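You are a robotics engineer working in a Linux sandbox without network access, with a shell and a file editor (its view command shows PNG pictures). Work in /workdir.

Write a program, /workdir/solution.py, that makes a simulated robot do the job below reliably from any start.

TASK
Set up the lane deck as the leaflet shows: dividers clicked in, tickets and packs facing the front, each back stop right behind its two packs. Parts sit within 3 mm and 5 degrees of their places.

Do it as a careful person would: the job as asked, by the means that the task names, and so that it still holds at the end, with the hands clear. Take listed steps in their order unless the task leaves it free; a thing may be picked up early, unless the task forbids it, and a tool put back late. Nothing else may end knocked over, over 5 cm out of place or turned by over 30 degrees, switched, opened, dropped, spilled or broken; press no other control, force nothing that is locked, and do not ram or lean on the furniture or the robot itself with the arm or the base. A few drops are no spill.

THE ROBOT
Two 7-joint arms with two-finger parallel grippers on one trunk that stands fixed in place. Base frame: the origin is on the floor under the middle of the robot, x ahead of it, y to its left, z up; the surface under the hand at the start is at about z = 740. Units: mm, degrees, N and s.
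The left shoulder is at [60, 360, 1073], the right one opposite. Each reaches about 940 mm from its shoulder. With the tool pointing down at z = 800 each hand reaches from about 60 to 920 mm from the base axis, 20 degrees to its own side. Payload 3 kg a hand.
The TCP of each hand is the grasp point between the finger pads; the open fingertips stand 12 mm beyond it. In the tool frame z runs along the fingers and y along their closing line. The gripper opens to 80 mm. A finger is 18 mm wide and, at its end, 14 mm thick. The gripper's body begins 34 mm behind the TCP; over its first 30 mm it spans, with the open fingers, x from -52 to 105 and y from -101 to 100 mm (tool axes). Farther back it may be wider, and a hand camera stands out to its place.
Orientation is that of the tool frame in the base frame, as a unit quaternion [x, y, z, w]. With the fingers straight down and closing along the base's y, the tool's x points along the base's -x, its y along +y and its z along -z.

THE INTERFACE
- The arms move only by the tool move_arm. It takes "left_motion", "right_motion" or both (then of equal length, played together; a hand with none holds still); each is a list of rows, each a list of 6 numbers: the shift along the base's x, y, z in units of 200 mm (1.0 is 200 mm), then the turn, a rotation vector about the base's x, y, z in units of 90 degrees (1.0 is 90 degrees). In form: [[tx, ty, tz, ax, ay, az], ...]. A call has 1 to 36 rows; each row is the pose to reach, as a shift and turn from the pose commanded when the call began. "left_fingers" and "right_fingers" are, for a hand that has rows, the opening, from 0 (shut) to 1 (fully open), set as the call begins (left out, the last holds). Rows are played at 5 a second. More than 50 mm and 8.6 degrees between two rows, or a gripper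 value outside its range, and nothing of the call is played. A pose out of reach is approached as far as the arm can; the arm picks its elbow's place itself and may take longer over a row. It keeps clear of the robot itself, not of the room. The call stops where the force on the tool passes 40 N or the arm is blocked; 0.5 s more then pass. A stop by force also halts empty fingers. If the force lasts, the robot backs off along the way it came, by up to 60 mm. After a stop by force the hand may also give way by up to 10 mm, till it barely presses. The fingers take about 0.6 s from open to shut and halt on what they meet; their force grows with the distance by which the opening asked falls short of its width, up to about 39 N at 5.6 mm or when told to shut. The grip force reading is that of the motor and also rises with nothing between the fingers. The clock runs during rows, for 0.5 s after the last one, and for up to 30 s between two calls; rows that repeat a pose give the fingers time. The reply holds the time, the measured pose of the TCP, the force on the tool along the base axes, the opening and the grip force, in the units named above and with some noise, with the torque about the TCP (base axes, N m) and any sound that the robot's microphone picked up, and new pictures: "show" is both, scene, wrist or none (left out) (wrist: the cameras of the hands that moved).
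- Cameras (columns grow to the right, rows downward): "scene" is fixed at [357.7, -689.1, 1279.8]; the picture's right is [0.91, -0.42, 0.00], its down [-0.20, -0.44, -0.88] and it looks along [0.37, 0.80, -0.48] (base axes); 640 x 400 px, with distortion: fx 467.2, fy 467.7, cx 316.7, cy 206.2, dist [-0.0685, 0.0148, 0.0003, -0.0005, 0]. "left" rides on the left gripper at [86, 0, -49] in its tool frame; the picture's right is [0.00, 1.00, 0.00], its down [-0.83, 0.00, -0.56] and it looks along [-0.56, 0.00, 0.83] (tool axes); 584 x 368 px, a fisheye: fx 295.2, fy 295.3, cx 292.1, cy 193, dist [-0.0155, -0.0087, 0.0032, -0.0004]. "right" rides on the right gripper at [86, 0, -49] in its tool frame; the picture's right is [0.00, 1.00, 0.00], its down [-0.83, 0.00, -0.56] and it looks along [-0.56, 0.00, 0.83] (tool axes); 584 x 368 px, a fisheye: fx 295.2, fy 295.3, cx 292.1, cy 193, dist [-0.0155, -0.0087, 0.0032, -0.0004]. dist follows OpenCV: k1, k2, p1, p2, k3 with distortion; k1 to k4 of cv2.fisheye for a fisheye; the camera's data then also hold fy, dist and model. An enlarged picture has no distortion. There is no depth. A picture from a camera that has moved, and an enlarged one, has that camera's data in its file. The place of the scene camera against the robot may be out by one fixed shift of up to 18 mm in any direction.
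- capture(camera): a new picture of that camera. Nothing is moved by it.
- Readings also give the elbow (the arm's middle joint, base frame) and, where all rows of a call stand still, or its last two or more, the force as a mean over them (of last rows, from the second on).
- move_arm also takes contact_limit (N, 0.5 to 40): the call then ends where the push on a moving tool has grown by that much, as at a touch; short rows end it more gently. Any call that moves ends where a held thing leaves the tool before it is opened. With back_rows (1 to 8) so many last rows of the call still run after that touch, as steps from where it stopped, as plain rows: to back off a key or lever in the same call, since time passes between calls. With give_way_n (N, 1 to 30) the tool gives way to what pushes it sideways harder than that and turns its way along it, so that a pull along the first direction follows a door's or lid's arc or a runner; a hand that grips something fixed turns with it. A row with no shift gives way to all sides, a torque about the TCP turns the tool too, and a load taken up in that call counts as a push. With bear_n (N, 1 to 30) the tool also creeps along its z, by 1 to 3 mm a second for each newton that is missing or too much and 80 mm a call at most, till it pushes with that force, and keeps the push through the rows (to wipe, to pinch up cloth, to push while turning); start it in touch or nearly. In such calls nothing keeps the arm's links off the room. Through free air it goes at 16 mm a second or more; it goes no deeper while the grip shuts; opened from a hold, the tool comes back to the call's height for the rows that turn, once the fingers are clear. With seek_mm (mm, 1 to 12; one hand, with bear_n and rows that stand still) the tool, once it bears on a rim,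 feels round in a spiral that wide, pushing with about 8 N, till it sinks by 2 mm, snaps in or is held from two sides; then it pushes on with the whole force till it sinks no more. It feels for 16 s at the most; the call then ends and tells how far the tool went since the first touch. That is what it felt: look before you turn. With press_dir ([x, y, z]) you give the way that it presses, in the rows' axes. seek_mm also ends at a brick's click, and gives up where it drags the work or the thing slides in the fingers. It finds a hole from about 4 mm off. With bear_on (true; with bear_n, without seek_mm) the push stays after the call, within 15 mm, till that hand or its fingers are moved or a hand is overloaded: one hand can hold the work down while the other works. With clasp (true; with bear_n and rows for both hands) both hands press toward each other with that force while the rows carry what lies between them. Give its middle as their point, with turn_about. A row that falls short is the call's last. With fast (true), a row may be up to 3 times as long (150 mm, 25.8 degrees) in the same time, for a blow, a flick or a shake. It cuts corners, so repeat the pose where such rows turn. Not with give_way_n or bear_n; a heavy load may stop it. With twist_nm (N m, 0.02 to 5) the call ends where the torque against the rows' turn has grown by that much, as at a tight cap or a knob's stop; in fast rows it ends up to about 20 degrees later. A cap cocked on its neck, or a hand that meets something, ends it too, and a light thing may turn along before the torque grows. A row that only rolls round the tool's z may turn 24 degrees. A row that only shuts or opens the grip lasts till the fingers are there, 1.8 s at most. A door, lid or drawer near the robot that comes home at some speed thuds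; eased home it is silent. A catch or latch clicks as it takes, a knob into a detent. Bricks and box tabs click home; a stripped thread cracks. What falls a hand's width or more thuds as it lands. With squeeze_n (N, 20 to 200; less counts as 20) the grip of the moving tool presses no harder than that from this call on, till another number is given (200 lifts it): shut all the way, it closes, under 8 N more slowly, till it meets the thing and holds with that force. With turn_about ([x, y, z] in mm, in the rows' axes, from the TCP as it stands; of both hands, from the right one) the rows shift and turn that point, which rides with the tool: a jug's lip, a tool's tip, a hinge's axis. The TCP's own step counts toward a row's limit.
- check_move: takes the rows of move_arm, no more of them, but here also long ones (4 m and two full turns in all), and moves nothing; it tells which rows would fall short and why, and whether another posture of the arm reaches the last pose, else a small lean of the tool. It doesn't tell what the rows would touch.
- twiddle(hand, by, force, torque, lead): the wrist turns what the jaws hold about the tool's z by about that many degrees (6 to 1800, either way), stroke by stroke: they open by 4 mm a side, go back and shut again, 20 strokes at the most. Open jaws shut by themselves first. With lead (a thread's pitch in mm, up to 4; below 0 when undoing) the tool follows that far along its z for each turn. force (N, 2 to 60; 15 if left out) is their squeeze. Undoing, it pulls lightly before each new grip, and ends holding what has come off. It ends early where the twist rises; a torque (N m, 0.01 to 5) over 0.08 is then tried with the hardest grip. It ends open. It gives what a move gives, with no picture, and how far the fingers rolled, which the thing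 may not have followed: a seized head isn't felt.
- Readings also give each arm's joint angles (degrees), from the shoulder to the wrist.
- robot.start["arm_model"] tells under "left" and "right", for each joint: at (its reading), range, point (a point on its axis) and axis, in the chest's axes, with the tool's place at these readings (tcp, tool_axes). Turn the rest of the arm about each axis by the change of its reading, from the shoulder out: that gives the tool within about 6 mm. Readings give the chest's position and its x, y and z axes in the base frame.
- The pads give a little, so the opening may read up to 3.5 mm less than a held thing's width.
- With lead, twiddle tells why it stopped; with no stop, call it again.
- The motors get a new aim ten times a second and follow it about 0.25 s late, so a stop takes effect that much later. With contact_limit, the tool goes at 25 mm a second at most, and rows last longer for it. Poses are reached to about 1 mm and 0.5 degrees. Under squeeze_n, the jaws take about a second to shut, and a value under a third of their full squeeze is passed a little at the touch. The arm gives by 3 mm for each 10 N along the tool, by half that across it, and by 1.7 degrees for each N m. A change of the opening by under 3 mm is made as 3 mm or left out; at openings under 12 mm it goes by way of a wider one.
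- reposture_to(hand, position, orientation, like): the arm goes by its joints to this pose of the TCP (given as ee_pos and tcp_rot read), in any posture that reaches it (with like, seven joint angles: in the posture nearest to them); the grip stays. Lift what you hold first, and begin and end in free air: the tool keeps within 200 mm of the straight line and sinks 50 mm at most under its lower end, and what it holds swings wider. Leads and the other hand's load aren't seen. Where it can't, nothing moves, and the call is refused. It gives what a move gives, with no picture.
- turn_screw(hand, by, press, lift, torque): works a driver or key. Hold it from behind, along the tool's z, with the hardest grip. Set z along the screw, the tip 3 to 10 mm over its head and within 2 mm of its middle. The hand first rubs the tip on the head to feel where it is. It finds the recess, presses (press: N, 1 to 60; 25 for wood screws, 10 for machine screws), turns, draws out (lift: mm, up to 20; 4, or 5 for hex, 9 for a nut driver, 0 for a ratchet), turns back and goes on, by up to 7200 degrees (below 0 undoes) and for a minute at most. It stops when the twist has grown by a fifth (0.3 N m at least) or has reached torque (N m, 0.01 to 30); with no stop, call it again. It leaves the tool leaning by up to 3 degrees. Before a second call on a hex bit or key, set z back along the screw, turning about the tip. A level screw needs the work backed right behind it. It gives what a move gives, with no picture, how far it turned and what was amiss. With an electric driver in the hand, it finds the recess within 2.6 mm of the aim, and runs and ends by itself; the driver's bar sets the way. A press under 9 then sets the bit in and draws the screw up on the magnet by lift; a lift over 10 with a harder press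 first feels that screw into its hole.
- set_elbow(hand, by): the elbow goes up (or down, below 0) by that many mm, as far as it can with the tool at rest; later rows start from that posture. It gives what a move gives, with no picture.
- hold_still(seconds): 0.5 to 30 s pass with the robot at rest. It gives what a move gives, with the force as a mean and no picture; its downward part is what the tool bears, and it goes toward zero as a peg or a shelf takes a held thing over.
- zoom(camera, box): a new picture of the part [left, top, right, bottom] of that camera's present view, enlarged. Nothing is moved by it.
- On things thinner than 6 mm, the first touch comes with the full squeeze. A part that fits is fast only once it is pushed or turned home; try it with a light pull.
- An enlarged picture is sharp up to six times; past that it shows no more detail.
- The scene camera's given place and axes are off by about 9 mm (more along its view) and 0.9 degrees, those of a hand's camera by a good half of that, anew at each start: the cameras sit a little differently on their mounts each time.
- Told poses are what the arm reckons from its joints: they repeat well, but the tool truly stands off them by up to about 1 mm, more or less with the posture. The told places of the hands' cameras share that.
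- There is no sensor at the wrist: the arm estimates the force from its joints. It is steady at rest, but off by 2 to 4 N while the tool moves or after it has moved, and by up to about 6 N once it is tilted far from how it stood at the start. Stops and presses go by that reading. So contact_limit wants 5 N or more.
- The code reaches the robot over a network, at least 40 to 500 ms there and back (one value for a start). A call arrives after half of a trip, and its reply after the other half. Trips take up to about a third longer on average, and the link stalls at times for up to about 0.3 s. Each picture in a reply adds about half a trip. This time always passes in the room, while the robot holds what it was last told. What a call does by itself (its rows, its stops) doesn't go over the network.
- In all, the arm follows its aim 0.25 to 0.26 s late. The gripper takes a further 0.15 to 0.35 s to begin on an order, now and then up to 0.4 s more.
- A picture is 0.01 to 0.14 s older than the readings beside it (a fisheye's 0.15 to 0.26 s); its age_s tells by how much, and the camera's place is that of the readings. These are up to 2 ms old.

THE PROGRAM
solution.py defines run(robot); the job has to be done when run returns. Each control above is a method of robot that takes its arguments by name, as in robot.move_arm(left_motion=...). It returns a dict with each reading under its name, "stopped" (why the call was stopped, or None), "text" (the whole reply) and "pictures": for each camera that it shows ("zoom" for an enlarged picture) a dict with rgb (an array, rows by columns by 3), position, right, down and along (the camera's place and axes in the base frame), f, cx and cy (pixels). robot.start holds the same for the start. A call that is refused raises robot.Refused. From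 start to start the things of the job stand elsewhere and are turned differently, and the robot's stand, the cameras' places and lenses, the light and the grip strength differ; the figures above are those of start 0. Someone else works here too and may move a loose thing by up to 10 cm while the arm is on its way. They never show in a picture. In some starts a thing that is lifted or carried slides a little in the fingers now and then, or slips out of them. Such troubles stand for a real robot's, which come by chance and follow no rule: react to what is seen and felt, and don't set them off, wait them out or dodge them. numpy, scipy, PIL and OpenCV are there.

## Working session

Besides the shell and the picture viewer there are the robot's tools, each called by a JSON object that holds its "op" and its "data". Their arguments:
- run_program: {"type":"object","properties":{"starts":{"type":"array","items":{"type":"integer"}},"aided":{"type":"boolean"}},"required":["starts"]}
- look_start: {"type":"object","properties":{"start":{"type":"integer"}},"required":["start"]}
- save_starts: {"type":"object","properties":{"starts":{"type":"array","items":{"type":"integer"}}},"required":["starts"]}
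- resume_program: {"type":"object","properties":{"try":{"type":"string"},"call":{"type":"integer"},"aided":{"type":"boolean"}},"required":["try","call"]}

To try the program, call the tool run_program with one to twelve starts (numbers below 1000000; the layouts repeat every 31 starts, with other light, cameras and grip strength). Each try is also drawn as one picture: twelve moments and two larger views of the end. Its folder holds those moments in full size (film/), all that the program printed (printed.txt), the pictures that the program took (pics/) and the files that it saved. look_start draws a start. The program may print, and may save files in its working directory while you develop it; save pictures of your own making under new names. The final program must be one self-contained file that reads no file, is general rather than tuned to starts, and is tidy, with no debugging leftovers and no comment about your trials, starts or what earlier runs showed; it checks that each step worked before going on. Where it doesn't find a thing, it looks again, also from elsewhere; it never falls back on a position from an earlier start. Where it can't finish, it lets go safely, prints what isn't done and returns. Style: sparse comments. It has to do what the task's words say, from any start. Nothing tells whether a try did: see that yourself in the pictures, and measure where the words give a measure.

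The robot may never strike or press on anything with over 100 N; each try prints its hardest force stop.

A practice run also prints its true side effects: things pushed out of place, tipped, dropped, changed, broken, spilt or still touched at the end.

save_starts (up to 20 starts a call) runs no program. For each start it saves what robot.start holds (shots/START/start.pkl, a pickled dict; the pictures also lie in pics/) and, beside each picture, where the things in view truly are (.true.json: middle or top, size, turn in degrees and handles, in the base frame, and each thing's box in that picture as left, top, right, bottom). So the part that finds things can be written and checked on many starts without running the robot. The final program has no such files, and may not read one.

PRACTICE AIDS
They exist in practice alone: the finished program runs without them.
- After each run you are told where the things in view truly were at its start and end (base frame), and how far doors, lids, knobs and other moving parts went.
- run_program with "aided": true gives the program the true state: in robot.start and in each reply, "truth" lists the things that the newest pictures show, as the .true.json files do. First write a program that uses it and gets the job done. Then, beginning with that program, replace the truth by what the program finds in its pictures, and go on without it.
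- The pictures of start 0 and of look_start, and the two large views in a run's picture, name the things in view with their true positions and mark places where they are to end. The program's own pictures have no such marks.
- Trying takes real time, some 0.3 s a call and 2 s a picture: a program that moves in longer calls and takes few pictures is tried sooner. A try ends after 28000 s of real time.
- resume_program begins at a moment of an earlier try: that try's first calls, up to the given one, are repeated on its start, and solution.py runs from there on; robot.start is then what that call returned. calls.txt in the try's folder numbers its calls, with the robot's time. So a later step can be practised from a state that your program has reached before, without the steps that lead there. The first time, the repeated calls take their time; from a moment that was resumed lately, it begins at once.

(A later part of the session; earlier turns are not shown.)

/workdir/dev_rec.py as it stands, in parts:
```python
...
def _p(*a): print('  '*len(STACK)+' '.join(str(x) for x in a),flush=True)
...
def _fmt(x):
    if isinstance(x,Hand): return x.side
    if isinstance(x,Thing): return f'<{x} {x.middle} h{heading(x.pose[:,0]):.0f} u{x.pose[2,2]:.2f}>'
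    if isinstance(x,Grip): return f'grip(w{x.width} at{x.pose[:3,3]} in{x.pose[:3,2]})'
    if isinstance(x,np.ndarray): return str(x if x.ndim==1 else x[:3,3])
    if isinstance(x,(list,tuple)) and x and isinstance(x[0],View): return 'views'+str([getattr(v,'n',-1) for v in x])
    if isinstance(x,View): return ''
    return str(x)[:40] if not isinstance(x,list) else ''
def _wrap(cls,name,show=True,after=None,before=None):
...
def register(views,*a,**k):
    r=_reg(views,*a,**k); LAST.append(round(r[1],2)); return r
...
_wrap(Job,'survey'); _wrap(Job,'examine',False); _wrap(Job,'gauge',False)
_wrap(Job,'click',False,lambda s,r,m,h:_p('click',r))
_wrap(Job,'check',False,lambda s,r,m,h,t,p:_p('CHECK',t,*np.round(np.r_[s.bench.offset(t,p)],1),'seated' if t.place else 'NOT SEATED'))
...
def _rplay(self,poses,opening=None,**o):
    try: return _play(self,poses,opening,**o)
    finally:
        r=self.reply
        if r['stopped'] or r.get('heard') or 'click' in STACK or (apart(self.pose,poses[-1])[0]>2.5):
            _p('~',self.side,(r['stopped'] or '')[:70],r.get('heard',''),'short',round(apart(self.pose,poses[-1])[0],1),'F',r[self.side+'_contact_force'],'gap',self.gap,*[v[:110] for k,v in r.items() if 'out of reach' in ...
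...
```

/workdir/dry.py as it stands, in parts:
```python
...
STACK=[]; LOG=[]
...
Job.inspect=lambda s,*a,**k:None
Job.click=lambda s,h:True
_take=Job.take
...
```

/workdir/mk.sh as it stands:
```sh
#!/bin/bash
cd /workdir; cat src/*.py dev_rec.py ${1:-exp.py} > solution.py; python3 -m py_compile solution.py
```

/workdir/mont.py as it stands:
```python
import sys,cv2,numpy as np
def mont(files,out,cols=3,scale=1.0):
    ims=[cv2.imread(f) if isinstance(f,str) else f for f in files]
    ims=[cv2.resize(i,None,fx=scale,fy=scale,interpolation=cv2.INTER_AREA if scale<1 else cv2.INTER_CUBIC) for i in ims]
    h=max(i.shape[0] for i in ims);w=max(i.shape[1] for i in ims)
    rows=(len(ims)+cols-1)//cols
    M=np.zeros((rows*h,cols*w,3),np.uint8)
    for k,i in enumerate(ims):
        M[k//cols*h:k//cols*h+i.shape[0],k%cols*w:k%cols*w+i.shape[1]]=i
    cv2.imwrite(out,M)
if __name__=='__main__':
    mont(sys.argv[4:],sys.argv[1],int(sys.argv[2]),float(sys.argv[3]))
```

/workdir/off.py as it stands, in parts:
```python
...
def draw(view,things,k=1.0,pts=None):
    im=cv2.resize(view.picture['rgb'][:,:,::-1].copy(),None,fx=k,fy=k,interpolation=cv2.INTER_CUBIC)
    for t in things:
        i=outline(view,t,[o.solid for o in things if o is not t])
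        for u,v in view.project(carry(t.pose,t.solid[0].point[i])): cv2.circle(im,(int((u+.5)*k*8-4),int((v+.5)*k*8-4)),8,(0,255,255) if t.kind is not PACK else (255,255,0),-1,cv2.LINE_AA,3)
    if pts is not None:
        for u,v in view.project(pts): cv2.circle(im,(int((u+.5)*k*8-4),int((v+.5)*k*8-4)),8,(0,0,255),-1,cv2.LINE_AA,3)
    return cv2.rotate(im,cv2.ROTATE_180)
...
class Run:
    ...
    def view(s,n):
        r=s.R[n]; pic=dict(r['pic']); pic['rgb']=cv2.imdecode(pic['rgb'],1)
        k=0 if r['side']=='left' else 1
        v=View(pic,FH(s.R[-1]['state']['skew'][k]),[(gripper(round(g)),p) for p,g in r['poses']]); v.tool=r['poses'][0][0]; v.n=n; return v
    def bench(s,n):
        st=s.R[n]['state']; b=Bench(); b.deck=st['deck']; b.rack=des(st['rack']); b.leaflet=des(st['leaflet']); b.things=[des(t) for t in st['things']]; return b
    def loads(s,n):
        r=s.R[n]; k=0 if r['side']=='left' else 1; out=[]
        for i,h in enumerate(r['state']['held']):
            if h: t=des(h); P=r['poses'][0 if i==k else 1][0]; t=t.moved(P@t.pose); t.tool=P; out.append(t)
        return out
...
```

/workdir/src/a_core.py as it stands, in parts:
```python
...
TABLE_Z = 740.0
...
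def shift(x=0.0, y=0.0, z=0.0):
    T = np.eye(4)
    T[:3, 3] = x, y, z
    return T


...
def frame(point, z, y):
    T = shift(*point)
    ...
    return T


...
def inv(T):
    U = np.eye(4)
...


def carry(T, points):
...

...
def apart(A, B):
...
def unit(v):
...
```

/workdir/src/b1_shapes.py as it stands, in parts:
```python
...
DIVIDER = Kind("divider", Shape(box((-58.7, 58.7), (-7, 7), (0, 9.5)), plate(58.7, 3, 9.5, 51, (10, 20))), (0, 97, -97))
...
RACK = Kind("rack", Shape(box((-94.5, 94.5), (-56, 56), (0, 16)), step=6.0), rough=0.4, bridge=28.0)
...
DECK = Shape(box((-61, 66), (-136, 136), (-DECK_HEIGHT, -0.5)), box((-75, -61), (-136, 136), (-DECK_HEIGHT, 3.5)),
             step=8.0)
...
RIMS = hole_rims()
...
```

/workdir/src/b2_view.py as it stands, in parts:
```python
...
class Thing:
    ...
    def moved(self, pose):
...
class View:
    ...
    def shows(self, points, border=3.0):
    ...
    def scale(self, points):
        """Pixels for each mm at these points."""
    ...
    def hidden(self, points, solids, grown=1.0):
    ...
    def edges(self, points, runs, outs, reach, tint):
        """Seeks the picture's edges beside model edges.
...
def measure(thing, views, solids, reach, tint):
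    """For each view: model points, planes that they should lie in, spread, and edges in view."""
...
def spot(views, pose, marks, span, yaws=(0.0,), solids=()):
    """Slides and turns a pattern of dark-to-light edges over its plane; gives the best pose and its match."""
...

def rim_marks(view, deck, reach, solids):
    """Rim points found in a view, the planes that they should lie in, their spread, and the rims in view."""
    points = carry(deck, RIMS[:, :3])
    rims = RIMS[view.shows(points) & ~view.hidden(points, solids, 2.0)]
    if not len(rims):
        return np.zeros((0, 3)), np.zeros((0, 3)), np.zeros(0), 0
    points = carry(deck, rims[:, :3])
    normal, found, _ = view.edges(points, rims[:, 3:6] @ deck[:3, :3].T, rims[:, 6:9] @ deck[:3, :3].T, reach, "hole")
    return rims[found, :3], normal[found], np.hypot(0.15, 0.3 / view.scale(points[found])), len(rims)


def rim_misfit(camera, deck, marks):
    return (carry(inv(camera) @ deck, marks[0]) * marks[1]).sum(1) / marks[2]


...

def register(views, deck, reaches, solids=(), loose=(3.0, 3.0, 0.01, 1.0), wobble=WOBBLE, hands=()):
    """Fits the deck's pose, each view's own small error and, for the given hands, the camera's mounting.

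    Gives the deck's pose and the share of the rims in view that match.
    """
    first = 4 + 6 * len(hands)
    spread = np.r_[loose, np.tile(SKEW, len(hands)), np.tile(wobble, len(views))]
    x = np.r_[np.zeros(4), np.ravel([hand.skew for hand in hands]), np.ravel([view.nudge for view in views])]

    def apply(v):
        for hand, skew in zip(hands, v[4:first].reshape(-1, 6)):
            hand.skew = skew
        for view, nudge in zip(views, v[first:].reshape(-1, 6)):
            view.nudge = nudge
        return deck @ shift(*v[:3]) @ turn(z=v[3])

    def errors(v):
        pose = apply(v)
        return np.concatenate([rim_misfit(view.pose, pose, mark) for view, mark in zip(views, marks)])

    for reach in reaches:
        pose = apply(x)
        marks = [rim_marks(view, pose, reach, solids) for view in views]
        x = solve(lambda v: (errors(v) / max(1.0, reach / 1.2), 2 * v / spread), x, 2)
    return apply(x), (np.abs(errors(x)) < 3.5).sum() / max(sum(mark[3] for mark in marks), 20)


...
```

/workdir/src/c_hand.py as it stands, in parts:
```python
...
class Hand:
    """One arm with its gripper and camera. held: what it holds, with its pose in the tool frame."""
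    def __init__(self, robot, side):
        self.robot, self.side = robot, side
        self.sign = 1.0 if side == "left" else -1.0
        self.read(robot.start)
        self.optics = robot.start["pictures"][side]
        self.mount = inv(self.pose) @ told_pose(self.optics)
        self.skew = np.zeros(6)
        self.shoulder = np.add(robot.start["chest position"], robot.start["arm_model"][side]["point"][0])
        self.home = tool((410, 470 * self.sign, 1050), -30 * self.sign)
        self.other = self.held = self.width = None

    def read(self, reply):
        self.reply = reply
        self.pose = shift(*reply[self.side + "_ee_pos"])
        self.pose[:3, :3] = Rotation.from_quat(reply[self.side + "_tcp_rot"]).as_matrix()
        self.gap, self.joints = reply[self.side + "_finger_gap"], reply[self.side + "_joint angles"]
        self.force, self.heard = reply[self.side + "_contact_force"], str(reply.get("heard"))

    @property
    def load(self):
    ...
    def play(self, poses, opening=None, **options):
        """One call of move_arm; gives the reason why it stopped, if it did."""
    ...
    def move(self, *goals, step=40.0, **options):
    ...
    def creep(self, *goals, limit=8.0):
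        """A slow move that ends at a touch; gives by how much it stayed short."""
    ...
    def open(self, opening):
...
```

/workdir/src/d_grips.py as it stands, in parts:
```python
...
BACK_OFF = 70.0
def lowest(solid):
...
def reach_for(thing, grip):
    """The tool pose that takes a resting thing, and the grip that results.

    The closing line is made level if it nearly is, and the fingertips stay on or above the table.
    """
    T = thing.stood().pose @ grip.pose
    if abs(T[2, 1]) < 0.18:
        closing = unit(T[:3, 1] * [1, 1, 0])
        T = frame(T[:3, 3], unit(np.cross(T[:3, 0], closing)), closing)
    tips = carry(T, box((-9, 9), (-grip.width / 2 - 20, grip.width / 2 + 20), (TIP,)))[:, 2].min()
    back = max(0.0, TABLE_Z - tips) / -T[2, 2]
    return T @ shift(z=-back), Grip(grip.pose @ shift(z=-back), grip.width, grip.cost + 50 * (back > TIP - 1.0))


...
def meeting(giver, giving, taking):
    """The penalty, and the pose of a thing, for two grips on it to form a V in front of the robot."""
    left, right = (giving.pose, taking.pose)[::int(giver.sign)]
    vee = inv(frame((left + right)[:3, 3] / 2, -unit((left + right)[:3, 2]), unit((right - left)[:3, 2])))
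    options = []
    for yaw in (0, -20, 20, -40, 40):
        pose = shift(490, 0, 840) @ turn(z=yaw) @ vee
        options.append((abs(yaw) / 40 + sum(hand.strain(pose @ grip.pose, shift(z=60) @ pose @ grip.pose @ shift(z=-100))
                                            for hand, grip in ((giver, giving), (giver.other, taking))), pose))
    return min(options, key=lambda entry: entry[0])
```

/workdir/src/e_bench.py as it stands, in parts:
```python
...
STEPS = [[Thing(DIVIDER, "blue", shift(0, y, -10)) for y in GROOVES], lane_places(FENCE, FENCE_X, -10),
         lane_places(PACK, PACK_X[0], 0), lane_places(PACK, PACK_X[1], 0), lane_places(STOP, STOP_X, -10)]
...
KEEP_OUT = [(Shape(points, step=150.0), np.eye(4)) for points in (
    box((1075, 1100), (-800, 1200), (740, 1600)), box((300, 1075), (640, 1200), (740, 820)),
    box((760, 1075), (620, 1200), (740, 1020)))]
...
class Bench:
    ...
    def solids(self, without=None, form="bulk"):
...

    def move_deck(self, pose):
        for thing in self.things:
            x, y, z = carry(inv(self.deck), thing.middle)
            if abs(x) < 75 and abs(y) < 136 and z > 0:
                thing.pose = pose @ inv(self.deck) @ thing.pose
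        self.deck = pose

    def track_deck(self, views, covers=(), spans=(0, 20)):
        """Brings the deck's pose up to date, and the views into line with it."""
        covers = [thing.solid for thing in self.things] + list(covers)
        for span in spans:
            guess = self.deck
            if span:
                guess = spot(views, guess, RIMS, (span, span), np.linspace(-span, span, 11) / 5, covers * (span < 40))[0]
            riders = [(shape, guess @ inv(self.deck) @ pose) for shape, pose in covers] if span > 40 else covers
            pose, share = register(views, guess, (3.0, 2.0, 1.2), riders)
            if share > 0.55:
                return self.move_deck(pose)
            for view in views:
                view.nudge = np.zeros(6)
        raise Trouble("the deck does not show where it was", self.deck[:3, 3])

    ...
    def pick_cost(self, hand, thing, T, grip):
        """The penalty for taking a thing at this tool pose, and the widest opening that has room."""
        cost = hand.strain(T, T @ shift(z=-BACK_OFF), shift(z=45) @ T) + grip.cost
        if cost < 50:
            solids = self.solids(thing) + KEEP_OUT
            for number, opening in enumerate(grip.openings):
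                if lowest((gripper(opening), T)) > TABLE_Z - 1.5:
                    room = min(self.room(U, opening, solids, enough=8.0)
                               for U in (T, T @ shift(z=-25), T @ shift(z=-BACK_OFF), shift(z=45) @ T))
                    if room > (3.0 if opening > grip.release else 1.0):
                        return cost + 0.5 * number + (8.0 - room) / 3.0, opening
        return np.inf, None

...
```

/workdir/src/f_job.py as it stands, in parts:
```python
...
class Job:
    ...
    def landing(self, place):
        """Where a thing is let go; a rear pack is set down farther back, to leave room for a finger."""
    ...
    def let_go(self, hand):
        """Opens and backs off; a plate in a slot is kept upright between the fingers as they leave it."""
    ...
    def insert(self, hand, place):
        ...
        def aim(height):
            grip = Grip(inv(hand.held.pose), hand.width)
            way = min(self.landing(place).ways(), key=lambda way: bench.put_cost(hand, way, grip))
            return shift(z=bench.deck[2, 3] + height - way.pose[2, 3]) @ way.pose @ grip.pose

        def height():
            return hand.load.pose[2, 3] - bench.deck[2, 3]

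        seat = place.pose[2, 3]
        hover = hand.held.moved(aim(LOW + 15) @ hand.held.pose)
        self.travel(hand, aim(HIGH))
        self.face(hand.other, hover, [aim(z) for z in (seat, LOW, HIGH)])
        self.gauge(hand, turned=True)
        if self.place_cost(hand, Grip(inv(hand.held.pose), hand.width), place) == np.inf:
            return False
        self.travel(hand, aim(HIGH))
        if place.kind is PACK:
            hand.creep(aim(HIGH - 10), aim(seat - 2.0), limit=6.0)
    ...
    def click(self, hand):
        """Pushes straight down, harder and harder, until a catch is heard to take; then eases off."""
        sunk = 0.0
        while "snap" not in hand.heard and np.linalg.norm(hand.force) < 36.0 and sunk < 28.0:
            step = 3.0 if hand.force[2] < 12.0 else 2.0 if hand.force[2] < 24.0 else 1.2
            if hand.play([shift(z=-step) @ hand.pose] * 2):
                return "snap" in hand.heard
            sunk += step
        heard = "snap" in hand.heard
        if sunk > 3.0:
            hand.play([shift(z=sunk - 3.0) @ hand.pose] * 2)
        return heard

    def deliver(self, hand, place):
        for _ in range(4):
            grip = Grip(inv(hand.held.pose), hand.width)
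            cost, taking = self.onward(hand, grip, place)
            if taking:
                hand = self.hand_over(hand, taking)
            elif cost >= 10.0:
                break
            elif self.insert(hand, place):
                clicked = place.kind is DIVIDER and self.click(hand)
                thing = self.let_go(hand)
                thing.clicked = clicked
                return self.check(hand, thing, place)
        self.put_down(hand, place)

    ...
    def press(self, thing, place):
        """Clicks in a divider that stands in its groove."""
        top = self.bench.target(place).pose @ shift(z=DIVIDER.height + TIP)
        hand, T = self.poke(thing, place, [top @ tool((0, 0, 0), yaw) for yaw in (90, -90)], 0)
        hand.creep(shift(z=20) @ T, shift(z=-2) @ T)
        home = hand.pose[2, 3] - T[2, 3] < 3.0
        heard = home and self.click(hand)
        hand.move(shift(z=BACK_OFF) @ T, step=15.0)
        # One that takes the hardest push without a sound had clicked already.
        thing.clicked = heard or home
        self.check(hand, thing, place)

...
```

```bash
cd /workdir && cat > t28.py <<'E'
from off import *
r=Run('026_start32')
ims=[]
for n in (87,88,89,90,93,94):
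    v=r.view(n); b=r.bench(n)
    deck=r.bench(89).deck
    covers=[t.solid for t in b.things+r.loads(n)]
    pts=carry(deck,RIMS[:,:3]); pts=pts[v.shows(pts)&~v.hidden(pts,covers,2.0)]
    im=draw(v,r.loads(n),584/max(v.size),pts); cv2.putText(im,f"{n} {r.R[n]['side']}",(3,15),0,.5,(0,0,255),2); ims.append(im)
mont(ims,'v/a.png',2)
E
python3 t28.py; grep -n "deck \[" runs/026_start32/printed.txt | tail -32 | cut -c1-100
```

```text
3:    deck [-0.5 -0.9 -0. ] 1.0 [0.3, 0.3, 0.2, 0.2, 0.3, 0.6]
29:      deck [0.3 0.7 0.1] 0.99 [0.2, 0.3]
31:      deck [0.  0.2 0. ] 1.0 [0.2, 0.2]
41:    deck [ 0.1 -0.5 -0. ] 1.0 [0.2, 0.2]
50:      deck [-0.3  0.1 -0.1] 0.99 [0.2, 0.2]
52:      deck [-0.   0.1  0. ] 1.0 [0.1, 0.1]
64:    deck [-0.5 -0.2 -0.3] 0.99 [0.1, 0.1]
73:      deck [0.2 0.1 0. ] 0.99 [0.3, 0.3]
75:      deck [-0.  0.  0.] 1.0 [0.3, 0.2]
83:    deck [-0.2  0.1  0. ] 0.99 [0.3, 0.3]
93:      deck [ 0.1 -0.2  0. ] 0.99 [0.2, 0.2]
95:      deck [-0.1 -0.   0. ] 0.98 [0.2, 0.2]
104:    deck [-0.   0.  -0.1] 0.99 [0.2, 0.2]
113:      deck [-0.  -0.3  0. ] 0.95 [0.2, 0.3]
115:      deck [0.2 0.1 0.2] 0.95 [0.2, 0.2]
117:      deck [ 0.1  0.2 -0.1] 0.91 [0.3, 0.2]
121:    deck [-1.1 -0.2 -0.4] 0.94 [0.2, 0.3]
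130:      deck [-0.   0.  -0.1] 0.95 [0.2, 0.2]
132:      deck [ 0.3 -0.2  0.1] 1.0 [0.2, 0.2]
134:    deck [-0.3  0.3 -0.1] 0.94 [0.2, 0.2]
188:      deck [0.1 0.5 0. ] 1.0 [0.2, 0.4]
193:      deck [-0.  -0.9 -0.1] 0.94 [0.2, 0.3]
195:      deck [-2.8 -0.1 -0.1] 0.7 [0.1, 0.1]
197:      deck [2.9 0.5 0.6] 0.6 [0.1, 0.2]
```

View /workdir/v/a.png

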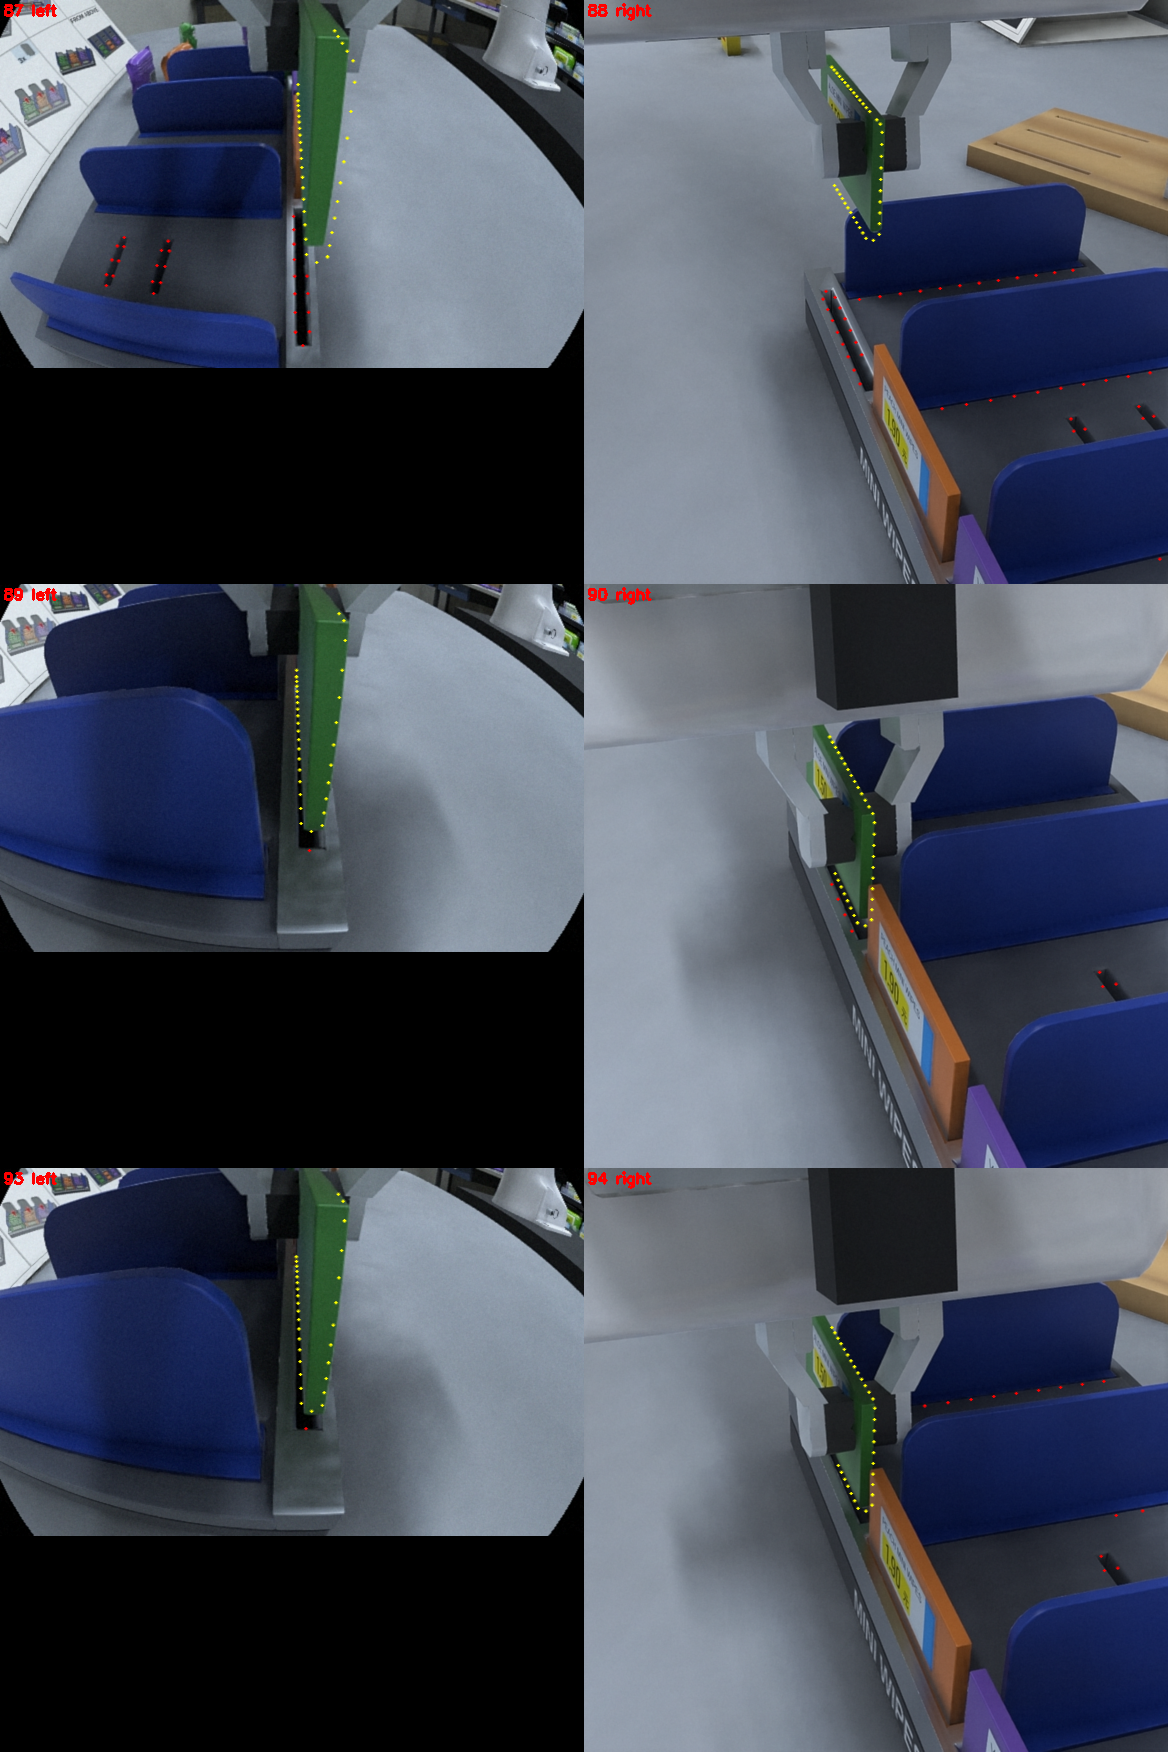

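```bash
cd /workdir && cat > t29.py <<'E'
from off import *
for name in ('026_start32','026_start34','026_start36'):
    r=Run(name); n=0; out=[]
    while n<len(r.R)-1:
        tag=r.R[n]['tag']
        if tag.endswith(('gauge','check')):
            V=[r.view(n),r.view(n+1)]; b=r.bench(n)
            cov=[t.solid for t in b.things+r.loads(n)]
            pose,share=register(V,b.deck,(3.,2.,1.2),cov)
            M=[rim_marks(v,pose,1.2,cov) for v in V]
            good=sum((np.abs(rim_misfit(v.pose,pose,m))<3.5).sum() for v,m in zip(V,M)); tot=sum(m[3] for m in M)
            L=r.loads(n)
            out.append(f"{(L[0].kind.name.split()[-1][0] if L else 'c')}{good}/{tot}")
            n+=1
        n+=1
    print(name,' '.join(out))
E
python3 t29.py
```

```text
026_start32 d254/257 d163/163 c271/271 d262/265 d189/189 c256/258 d234/235 d153/153 c174/175 d117/118 d83/85 c103/104 f121/128 f41/42 f41/44 c89/95 f104/110 f52/52 c65/69 f75/75 f71/74 f9/10 f12/12 f4/4
026_start34 d256/262 d211/213 c246/250 d278/281 d190/190 c258/261 d238/239 d155/155 c191/192 d127/127 d88/88 c110/110 f102/114 f51/59 c77/86 f113/126 f47/50 c74/78 f51/51 f13/13 c20/20 p25/25 c28/28 p65/65 c48/48 p43/43 c39/39 p39/39 c39/39 c42/42 p21/21 c24/27 c10/13 p15/29 c22/24 c10/10 s35/36 s21/24 c25/27 s42/44 s40/42 c42/44 s32/34 s16/17 s15/16 c19/19
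026_start36 d260/263 d208/211 c242/247 d270/271 d196/197 c270/274 d233/235 d157/157 c184/184 d123/124 d89/90 c110/113 f137/152 f42/49 c85/100 f99/105 f54/58 f43/48 c62/68 f56/56 f18/18 c47/47 p34/34 c36/36 p68/68 c53/53 p43/43 c37/39 p27/27 c22/22 c26/26 p47/48 c39/39 c44/44 p36/37 c24/24 c6/6 s36/42 s19/26 s17/19 c26/29 s47/47 s40/45 c37/38 s32/36 s16/17 s15/16 s15/16 c19/19
```

```bash
cd /workdir && grep -n "does not\|not where\|slipped\|no free\|missed\|did not\|met some" runs/026_start3[46]/printed.txt | cut -c1-150; python3 - <<'E'
def sub(f,a,b):
    s=open(f).read(); assert s.count(a)==1,(f,a,s.count(a)); open(f,'w').write(s.replace(a,b))
s=open('src/b2_view.py').read()
a=s.index('def rim_marks'); b=s.index('def rim_misfit')
s=s[:a]+'''def rim_marks(view, deck, reach, solids, anchors=()):
    """Deck points found in a view, the planes that they should lie in, their spread, and the edges in view.

    Besides the holes' rims these are the outlines of anchors, the places where dividers sit fast.
    """
    fast = [place.moved(deck @ place.pose) for place in anchors]
    marks, count = [(np.zeros((0, 3)), np.zeros((0, 3)), np.zeros(0))], 0
    for place, thing in zip(anchors, fast):
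        screens = [*solids, (DECK, deck), *(other.solid for other in fast if other is not thing)]
        for _, points, normal, spread, shown in measure(thing, [view], screens, reach, thing.tint):
            marks.append((carry(place.pose, points[::3]), normal[::3], 1.5 * spread[::3]))
            count += (shown + 2) // 3
    points = carry(deck, RIMS[:, :3])
    rims = RIMS[view.shows(points) & ~view.hidden(points, [*solids, *(thing.solid for thing in fast)], 2.0)]
    if len(rims):
        points, turned = carry(deck, rims[:, :3]), deck[:3, :3].T
        normal, found, _ = view.edges(points, rims[:, 3:6] @ turned, rims[:, 6:9] @ turned, reach, "hole")
        marks.append((rims[found, :3], normal[found], np.hypot(0.15, 0.3 / view.scale(points[found]))))
    return *map(np.concatenate, zip(*marks)), count + len(rims)


'''+s[b:]
open('src/b2_view.py','w').write(s)
sub('src/b2_view.py','def register(views, deck, reaches, solids=(), loose=','def register(views, deck, reaches, solids=(), anchors=(), loose=')
sub('src/b2_view.py','rim_marks(view, pose, reach, solids) for','rim_marks(view, pose, reach, solids, anchors) for')
sub('src/e_bench.py','''        covers = [thing.solid for thing in self.things] + list(covers)
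        for span in spans:
            guess = self.deck
            if span:
                guess = spot(views, guess, RIMS, (span, span), np.linspace(-span, span, 11) / 5, covers * (span < 40))[0]
            riders = [(shape, guess @ inv(self.deck) @ pose) for shape, pose in covers] if span > 40 else covers
            pose, share = register(views, guess, (3.0, 2.0, 1.2), riders)
''','''        anchors = [thing.place for thing in self.things if thing.place in STEPS[0]]
        for span in spans:
            guess = self.deck
            if span:
                screens = [*covers, *(thing.solid for thing in self.things)] * (span < 40)
                guess = spot(views, guess, RIMS, (span, span), np.linspace(-span, span, 11) / 5, screens)[0]
            riders = [thing.moved(guess @ inv(self.deck) @ thing.pose if self.rides(thing) else thing.pose).solid
                      for thing in self.things if thing.place not in anchors]
            pose, share = register(views, guess, (3.0, 2.0, 1.2), [*covers, *riders], anchors)
''')
sub('src/e_bench.py','''    def move_deck(self, pose):
        for thing in self.things:
            x, y, z = carry(inv(self.deck), thing.middle)
            if abs(x) < 75 and abs(y) < 136 and z > 0:
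                thing.pose = pose @ inv(self.deck) @ thing.pose
        self.deck = pose
''','''    def rides(self, thing):
        x, y, z = carry(inv(self.deck), thing.middle)
        return abs(x) < 75 and abs(y) < 136 and z > 0

    def move_deck(self, pose):
        for thing in filter(self.rides, self.things):
            thing.pose = pose @ inv(self.deck) @ thing.pose
        self.deck = pose
''')
E
cat > t29.py <<'E'
from off import *
for name in ('026_start32','026_start34','026_start36'):
    r=Run(name); n=0; out=[]; D=[]; tt=0
    while n<len(r.R)-1:
        tag=r.R[n]['tag']
        if tag.endswith(('gauge','check')):
            b=r.bench(n); L=r.loads(n)
            anch=[t.place for t in b.things if t.place in STEPS[0]]
            cov=[t.solid for t in b.things+L if t.place not in anch]
            V=[r.view(n),r.view(n+1)]
            p0,s0=register(V,b.deck,(3.,2.,1.2),[t.solid for t in b.things+L])
            n0=sum(rim_marks(v,p0,1.2,[t.solid for t in b.things+L])[3] for v in V)
            V=[r.view(n),r.view(n+1)]; t0=time.time()
            pose,share=register(V,b.deck,(3.,2.,1.2),cov,anch); tt=max(tt,time.time()-t0)
            tot=sum(rim_marks(v,pose,1.2,cov,anch)[3] for v in V)
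            at=carry(inv(b.deck),(L[0] if L else b.things[-1]).middle)*[1,1,0]
            d=carry(pose,at)-carry(p0,at); e=carry(pose,at)-carry(b.deck,at)
            if len(anch)>2: out.append(f"{(L[0].kind.name.split()[-1][0] if L else 'c')}{n0}>{tot}:{share:.2f}({d[0]:.1f},{d[1]:.1f}|{e[0]:.1f},{e[1]:.1f})")
            n+=1
        n+=1
    print(name,round(tt,2),' '.join(out))
E
python3 t29.py
```

```text
runs/026_start34/printed.txt:250:the deck does not show where it was
runs/026_start36/printed.txt:238:the deck does not show where it was
026_start32 0.11 d118>168:0.96(-0.0,0.0|0.0,-0.1) d85>126:0.93(0.0,0.3|-0.2,0.3) c104>147:0.90(0.0,0.3|0.1,0.3) f128>189:0.89(-0.1,-0.1|-0.1,-0.4) f42>74:0.89(-0.1,-0.0|0.3,-0.2) f44>75:0.91(-0.0,-0.1|-0.1,0.2) c95>149:0.89(-0.2,-0.0|-1.9,0.3) f110>196:0.89(-0.1,-0.0|-0.1,0.1) f52>86:0.90(-0.1,0.0|0.2,-0.3) c69>161:0.90(-0.1,-0.1|-0.4,0.3) f75>116:0.94(-0.1,-0.2|0.0,0.2) f74>127:0.91(-0.1,0.2|-0.0,-0.5) f10>39:0.92(-0.2,0.5|0.4,0.3) f12>46:0.87(0.2,0.9|2.3,0.7) f4>36:0.89(0.0,0.6|0.8,0.9)
026_start34 0.12 d127>180:0.97(-0.0,0.0|-0.0,0.1) d88>133:0.91(-0.0,0.3|-0.1,0.4) c110>161:0.92(-0.1,0.2|-0.2,0.0) f114>186:0.89(-0.0,0.1|-0.4,0.7) f59>91:0.87(-0.1,0.0|0.2,0.0) c86>138:0.88(-0.0,0.1|-0.1,0.2) f126>190:0.87(-0.1,0.1|0.1,-0.2) f50>82:0.90(-0.2,-0.1|-0.1,-0.1) c78>159:0.86(-0.2,-0.1|-0.3,-0.2) f51>124:0.92(-0.1,0.0|-0.0,0.2) f13>47:0.94(-0.3,-0.3|0.3,-0.0) c20>87:0.93(-0.1,0.1|-0.7,-0.2) p25>99:0.90(0.0,0.1|0.4,-0.1) c28>114:0.89(0.0,0.2|-0.1,0.2) p65>126:0.88(0.1,-0.0|0.4,0.7) c48>137:0.93(-0.0,0.1|-0.0,-0.1) p43>115:0.90(0.1,0.1|0.1,0.4) c39>100:0.89(-0.0,0.0|0.0,0.2) p39>105:0.90(-0.1,0.0|-0.1,-0.7) c39>120:0.96(-0.1,0.2|0.2,0.1) c42>149:0.93(-0.0,-0.0|-0.8,0.2) p21>80:0.93(0.2,0.2|0.8,0.3) c27>87:0.89(0.2,-0.1|0.1,0.1) c13>104:0.90(0.5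,-0.1|-0.1,-0.2) p29>76:0.81(0.9,-0.7|-0.2,-0.1) c24>98:0.92(0.4,-0.5|0.7,-0.4) c10>110:0.93(-0.1,-0.4|0.6,-0.9) s36>99:0.90(0.1,0.2|-0.3,-0.1) s24>75:0.80(-0.0,0.1|0.4,0.1) c27>81:0.84(0.1,0.2|-0.1,0.1) s44>120:0.89(0.1,0.2|-0.2,0.5) s42>96:0.89(0.1,0.0|0.4,0.0) c44>108:0.92(0.2,0.1|0.1,-0.0) s34>94:0.89(0.2,0.3|0.1,-0.1) s17>70:0.91(0.2,0.3|0.2,0.5) s16>70:0.86(0.3,0.1|0.3,0.1) c19>80:0.93(0.3,0.1|0.3,0.4)
026_start36 0.11 d124>176:0.97(-0.0,0.0|-0.5,0.1) d90>137:0.93(-0.1,0.4|-0.1,0.3) c113>165:0.94(-0.0,0.3|0.1,0.3) f152>180:0.87(0.2,0.2|0.8,-0.8) f49>90:0.84(0.1,-0.2|0.5,-0.0) c100>153:0.83(-0.1,0.1|-0.2,-0.2) f105>187:0.90(-0.1,-0.1|0.1,0.6) f58>92:0.90(-0.1,-0.0|0.1,-0.2) f48>87:0.90(-0.2,0.1|-0.3,-0.0) c68>137:0.91(-0.1,-0.1|-0.3,0.2) f56>124:0.95(-0.1,0.0|-0.4,-0.1) f18>56:0.98(-0.0,0.0|0.2,0.0) c47>104:0.96(-0.3,-0.3|-2.2,-0.2) p34>99:0.90(0.1,0.0|0.7,0.0) c36>107:0.88(0.0,-0.0|0.2,0.1) p68>148:0.91(-0.1,0.0|-0.8,-0.2) c53>137:0.89(0.0,0.1|0.3,0.0) p43>97:0.93(0.1,-0.1|0.1,0.2) c39>108:0.95(0.0,-0.4|0.2,-0.1) p27>94:0.91(0.2,0.1|0.4,-0.3) c22>89:0.89(0.2,0.1|0.4,0.0) c26>115:0.90(0.2,0.1|-0.2,0.3) p48>107:0.93(-0.0,-0.1|0.1,0.1) c39>118:0.95(-0.0,-0.0|-0.2,-0.2) c44>144:0.92(0.2,-0.2|-0.1,-0.0) p37>96:0.97(0.3,-0.4|0.3,-0.2) c24>98:0.96(0.4,-0.3|0.2,-0.4) c6>104:0.91(0.8,-0.6|0.3,-0.3) s42>98:0.85(-0.0,0.1|0.6,-0.1) s26>77:0.71(0.1,0.1|0.1,-0.1) s19>77:0.77(0.1,-0.0|0.0,0.1) c29>82:0.82(0.1,0.2|-0.1,-0.1) s47>122:0.87(0.1,0.1|-0.3,0.3) s45>98:0.78(0.1,0.1|0.4,-0.1) c38>107:0.82(0.2,0.1|-0.0,0.4) s36>94:0.86(0.3,0.1|-0.0,-0.2) s17>69:0.82(0.2,-0.1|0.3,0.3) s16>69:0.86(0.2,-0.1|0.2,-0.2) s16>68:0.85(0.3,-0.0|0.4,-0.1) c19>79:0.88(0.3,0.0|-0.1,0.1)
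```

```bash
cd /workdir && python3 - <<'E'
def sub(f,a,b):
    s=open(f).read(); assert s.count(a)==1,(f,a,s.count(a)); open(f,'w').write(s.replace(a,b))
sub('src/d_grips.py','''    vee = inv(frame((left + right)[:3, 3] / 2, -unit((left + right)[:3, 2]), unit((right - left)[:3, 2])))
''','''    across = unit((right - left)[:3, 2])
    up = 0.02 * left[:3, 0] - (left + right)[:3, 2]
    vee = inv(frame((left + right)[:3, 3] / 2, unit(up - up @ across * across), across))
''')
sub('src/d_grips.py','''    The closing line is made level if it nearly is, and the fingertips stay on or above the table.
''','''    The closing line is made level if it nearly is, and the fingertips go no lower than the thing does.
''')
sub('src/d_grips.py','''    back = max(0.0, TABLE_Z - tips) / -T[2, 2]
''','''    floor = lowest(thing.bulk)
    back = max(0.0, (floor if floor > TABLE_Z + 5.0 else TABLE_Z) - tips) / -T[2, 2]
''')
sub('src/c_hand.py','''        self.sign = 1.0 if side == "left" else -1.0
''','''        self.sign = 1.0 if side == "left" else -1.0
        self.snapped = False
''')
sub('src/c_hand.py','''        self.force, self.heard = reply[self.side + "_contact_force"], str(reply.get("heard"))
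''','''        self.force = reply[self.side + "_contact_force"]
        self.snapped |= "snap" in str(reply.get("heard"))
''')
sub('src/f_job.py','''        sunk = 0.0
        while "snap" not in hand.heard and np.linalg.norm(hand.force) < 36.0 and sunk < 28.0:
            step = 3.0 if hand.force[2] < 12.0 else 2.0 if hand.force[2] < 24.0 else 1.2
            if hand.play([shift(z=-step) @ hand.pose] * 2):
                return "snap" in hand.heard
            sunk += step
        heard = "snap" in hand.heard
        if sunk > 3.0:
            hand.play([shift(z=sunk - 3.0) @ hand.pose] * 2)
        return heard
''','''        top = hand.pose
        while not hand.snapped and np.linalg.norm(hand.force) < 36.0 and apart(top, hand.pose)[0] < 20.0:
            step = 3.0 if hand.force[2] < 12.0 else 2.0 if hand.force[2] < 24.0 else 1.2
            if hand.play([shift(z=-step) @ hand.pose] * 2):
                return
        XXX
''')
E
grep -n "click" -B8 runs/026_start34/printed.txt | grep "~\|click" | cut -c1-140 | head -40
```

```text
37-  ~ right   short 3.1 F [-0.1, 2.4, 6.2] gap 3.0
38-  ~ right   short 3.1 F [-2.3, 0.1, 10.0] gap 3.0
39-  ~ right   short 2.8 F [-4.9, -0.2, 16.4] gap 3.0
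40-  ~ right  snap short 1.4 F [-5.6, -0.6, 18.8] gap 3.0
41-  ~ right   short 5.1 F [-2.0, 1.0, 10.5] gap 3.0
42:  click True
58-  ~ left   short 3.6 F [0.1, 2.0, 5.2] gap 3.0
59-  ~ left   short 2.9 F [-0.4, 2.3, 9.9] gap 3.0
60-  ~ left   short 3.0 F [-3.2, 3.9, 15.3] gap 3.0
61-  ~ left  snap short 1.3 F [-6.2, 7.2, 17.5] gap 3.0
62-  ~ left   short 5.0 F [-0.5, 1.9, 7.9] gap 3.0
63:  click True
78-  ~ left stopped in row 8 (left hand): the force on the tool changed by as much  short 3.6 F [1.4, 1.5, -0.1] gap 3.0
79-  ~ left   short 3.0 F [0.1, 2.1, 4.6] gap 3.0
80-  ~ left   short 3.0 F [0.1, 3.2, 9.7] gap 3.0
81-  ~ left   short 2.9 F [-2.9, 4.2, 15.3] gap 3.0
82-  ~ left   short 1.9 F [-2.3, 4.5, 18.3] gap 3.0
83-  ~ left  snap short 1.4 F [-5.2, 7.3, 22.2] gap 3.0
84-  ~ left   short 10.0 F [2.6, 1.6, 3.1] gap 3.0
85:  click True
100-  ~ left stopped in row 8 (left hand): the force on the tool changed by as much  short 3.4 F [2.1, 1.7, 0.5] gap 3.0
101-  ~ left   short 2.8 F [1.8, 3.1, 5.6] gap 3.0
102-  ~ left   short 3.2 F [1.3, 3.2, 11.1] gap 3.0
103-  ~ left  snap short 2.0 F [-2.2, 7.0, 15.1] gap 3.0
104-  ~ left   short 6.0 F [2.2, 4.0, 3.3] gap 3.0
105:  click True
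```

```bash
cd /workdir && python3 - <<'E'
def sub(f,a,b):
    s=open(f).read(); assert s.count(a)==1,(f,a,s.count(a)); open(f,'w').write(s.replace(a,b))
sub('src/f_job.py','''        top = hand.pose
        while not hand.snapped and np.linalg.norm(hand.force) < 36.0 and apart(top, hand.pose)[0] < 20.0:
            step = 3.0 if hand.force[2] < 12.0 else 2.0 if hand.force[2] < 24.0 else 1.2
            if hand.play([shift(z=-step) @ hand.pose] * 2):
                return
        XXX
''','''        sunk = 0.0
        while not hand.snapped and np.linalg.norm(hand.force) < 36.0 and sunk < 28.0:
            step = 3.0 if hand.force[2] < 12.0 else 2.0 if hand.force[2] < 24.0 else 1.2
            if hand.play([shift(z=-step) @ hand.pose] * 2):
                return
            sunk += step
        if sunk > 3.0:
            hand.play([shift(z=sunk - 3.0) @ hand.pose] * 2)
''')
sub('src/f_job.py','''                clicked = place.kind is DIVIDER and self.click(hand)
                thing = self.let_go(hand)
                thing.clicked = clicked
''','''                if place.kind is DIVIDER:
                    self.click(hand)
                thing = self.let_go(hand)
                thing.clicked = place.kind is DIVIDER and hand.snapped
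''')
sub('src/f_job.py','''        seat = place.pose[2, 3]
''','''        seat, hand.snapped = place.pose[2, 3], False
''')
sub('src/f_job.py','''        hand.creep(shift(z=20) @ T, shift(z=-2) @ T)
        home = hand.pose[2, 3] - T[2, 3] < 3.0
        heard = home and self.click(hand)
        hand.move(shift(z=BACK_OFF) @ T, step=15.0)
        # One that takes the hardest push without a sound had clicked already.
        thing.clicked = heard or home
''','''        hand.snapped = False
        hand.creep(shift(z=20) @ T, shift(z=-2) @ T)
        if hand.pose[2, 3] - T[2, 3] < 6.0:
            self.click(hand)
        # One that takes the hardest push twice without a sound had clicked already.
        thing.clicked = hand.snapped or self.tries[place] > 1 and hand.pose[2, 3] - T[2, 3] < 3.0
        hand.move(shift(z=BACK_OFF) @ T, step=15.0)
''')
sub('src/e_bench.py','''            solids = self.solids(thing) + KEEP_OUT
            for number''','''            solids = [(shape, shift(z=-3.5 * (shape in (DECK, RACK.shape))) @ pose)
                      for shape, pose in self.solids(thing) + KEEP_OUT]
            for number''')
sub('dev_rec.py',"_wrap(Job,'click',False,lambda s,r,m,h:_p('click',r))","_wrap(Job,'click',False,lambda s,r,m,h:_p('click',h.snapped))")
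sub('dev_rec.py',"or 'click' in STACK or (apart(self.pose,poses[-1])[0]>2.5):","or ('press' in STACK and 'click' in STACK) or (apart(self.pose,poses[-1])[0]>2.5 and 'click' not in STACK and 'let_go' not in STACK):")
sub('dry.py',"Job.click=lambda s,h:True","Job.click=lambda s,h:setattr(h,'snapped',True)")
E
cat > exp_drop.py <<'E'
import random as _rnd, zlib as _zl
_DROP=dict(rng=None,left=None,done=Counter())
DROP_P={'divider':0.25,'price fence':0.4,'pack':0.3,'back stop':0.5}
_pick0=Job.pick
def _dpick(self,thing,place):
    if _DROP['rng'] is None: _DROP['rng']=_rnd.Random(_zl.crc32(self.robot.start['pictures']['left']['rgb'].tobytes())+DROP_SEED)
    rng=_DROP['rng']; _DROP['left']=None
    hand=_pick0(self,thing,place)
    if not _DROP['done'][place] and rng.random()<DROP_P[place.kind.name]:
        _DROP['done'][place]+=1
        _DROP['left']=rng.uniform(0.0,1.15)*np.linalg.norm((self.landing(place).middle-hand.load.middle)[:2])
        _DROP['goal']=self.landing(place).middle
    return hand
Job.pick=_dpick
_play1=Hand.play
def _dplay(self,poses,opening=None,**o):
    if _DROP['left'] is not None and self.held and 'insert' in STACK:
        far=[np.linalg.norm((carry(T@self.held.pose,self.held.kind.shape.middle)-_DROP['goal'])[:2]) for T in poses]
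        k=next((i for i,d in enumerate(far) if d<max(_DROP['left'],12)),None)
        if k is not None:
            _DROP['left']=None
            if k>0: _play1(self,poses[:k],opening,**o)
            _p('DROP',_fmt(self.load))
            held,self.held=self.held,None
            _play1(self,poses[k:k+3],opening=self.width+14,squeeze_n=200)
            _play1(self,[self.pose]*4,opening=0); self.held=held
            return _play1(self,[self.pose])
    return _play1(self,poses,opening,**o)
Hand.play=_dplay
DROP_SEED=0
E
./mk.sh exp_drop.py && python3 dry.py 2 2>&1 | tail -3
```

```text
2 seated 16 RRRRHRSRRRRRSR sim 837 calls 301 cpu 56 []
```

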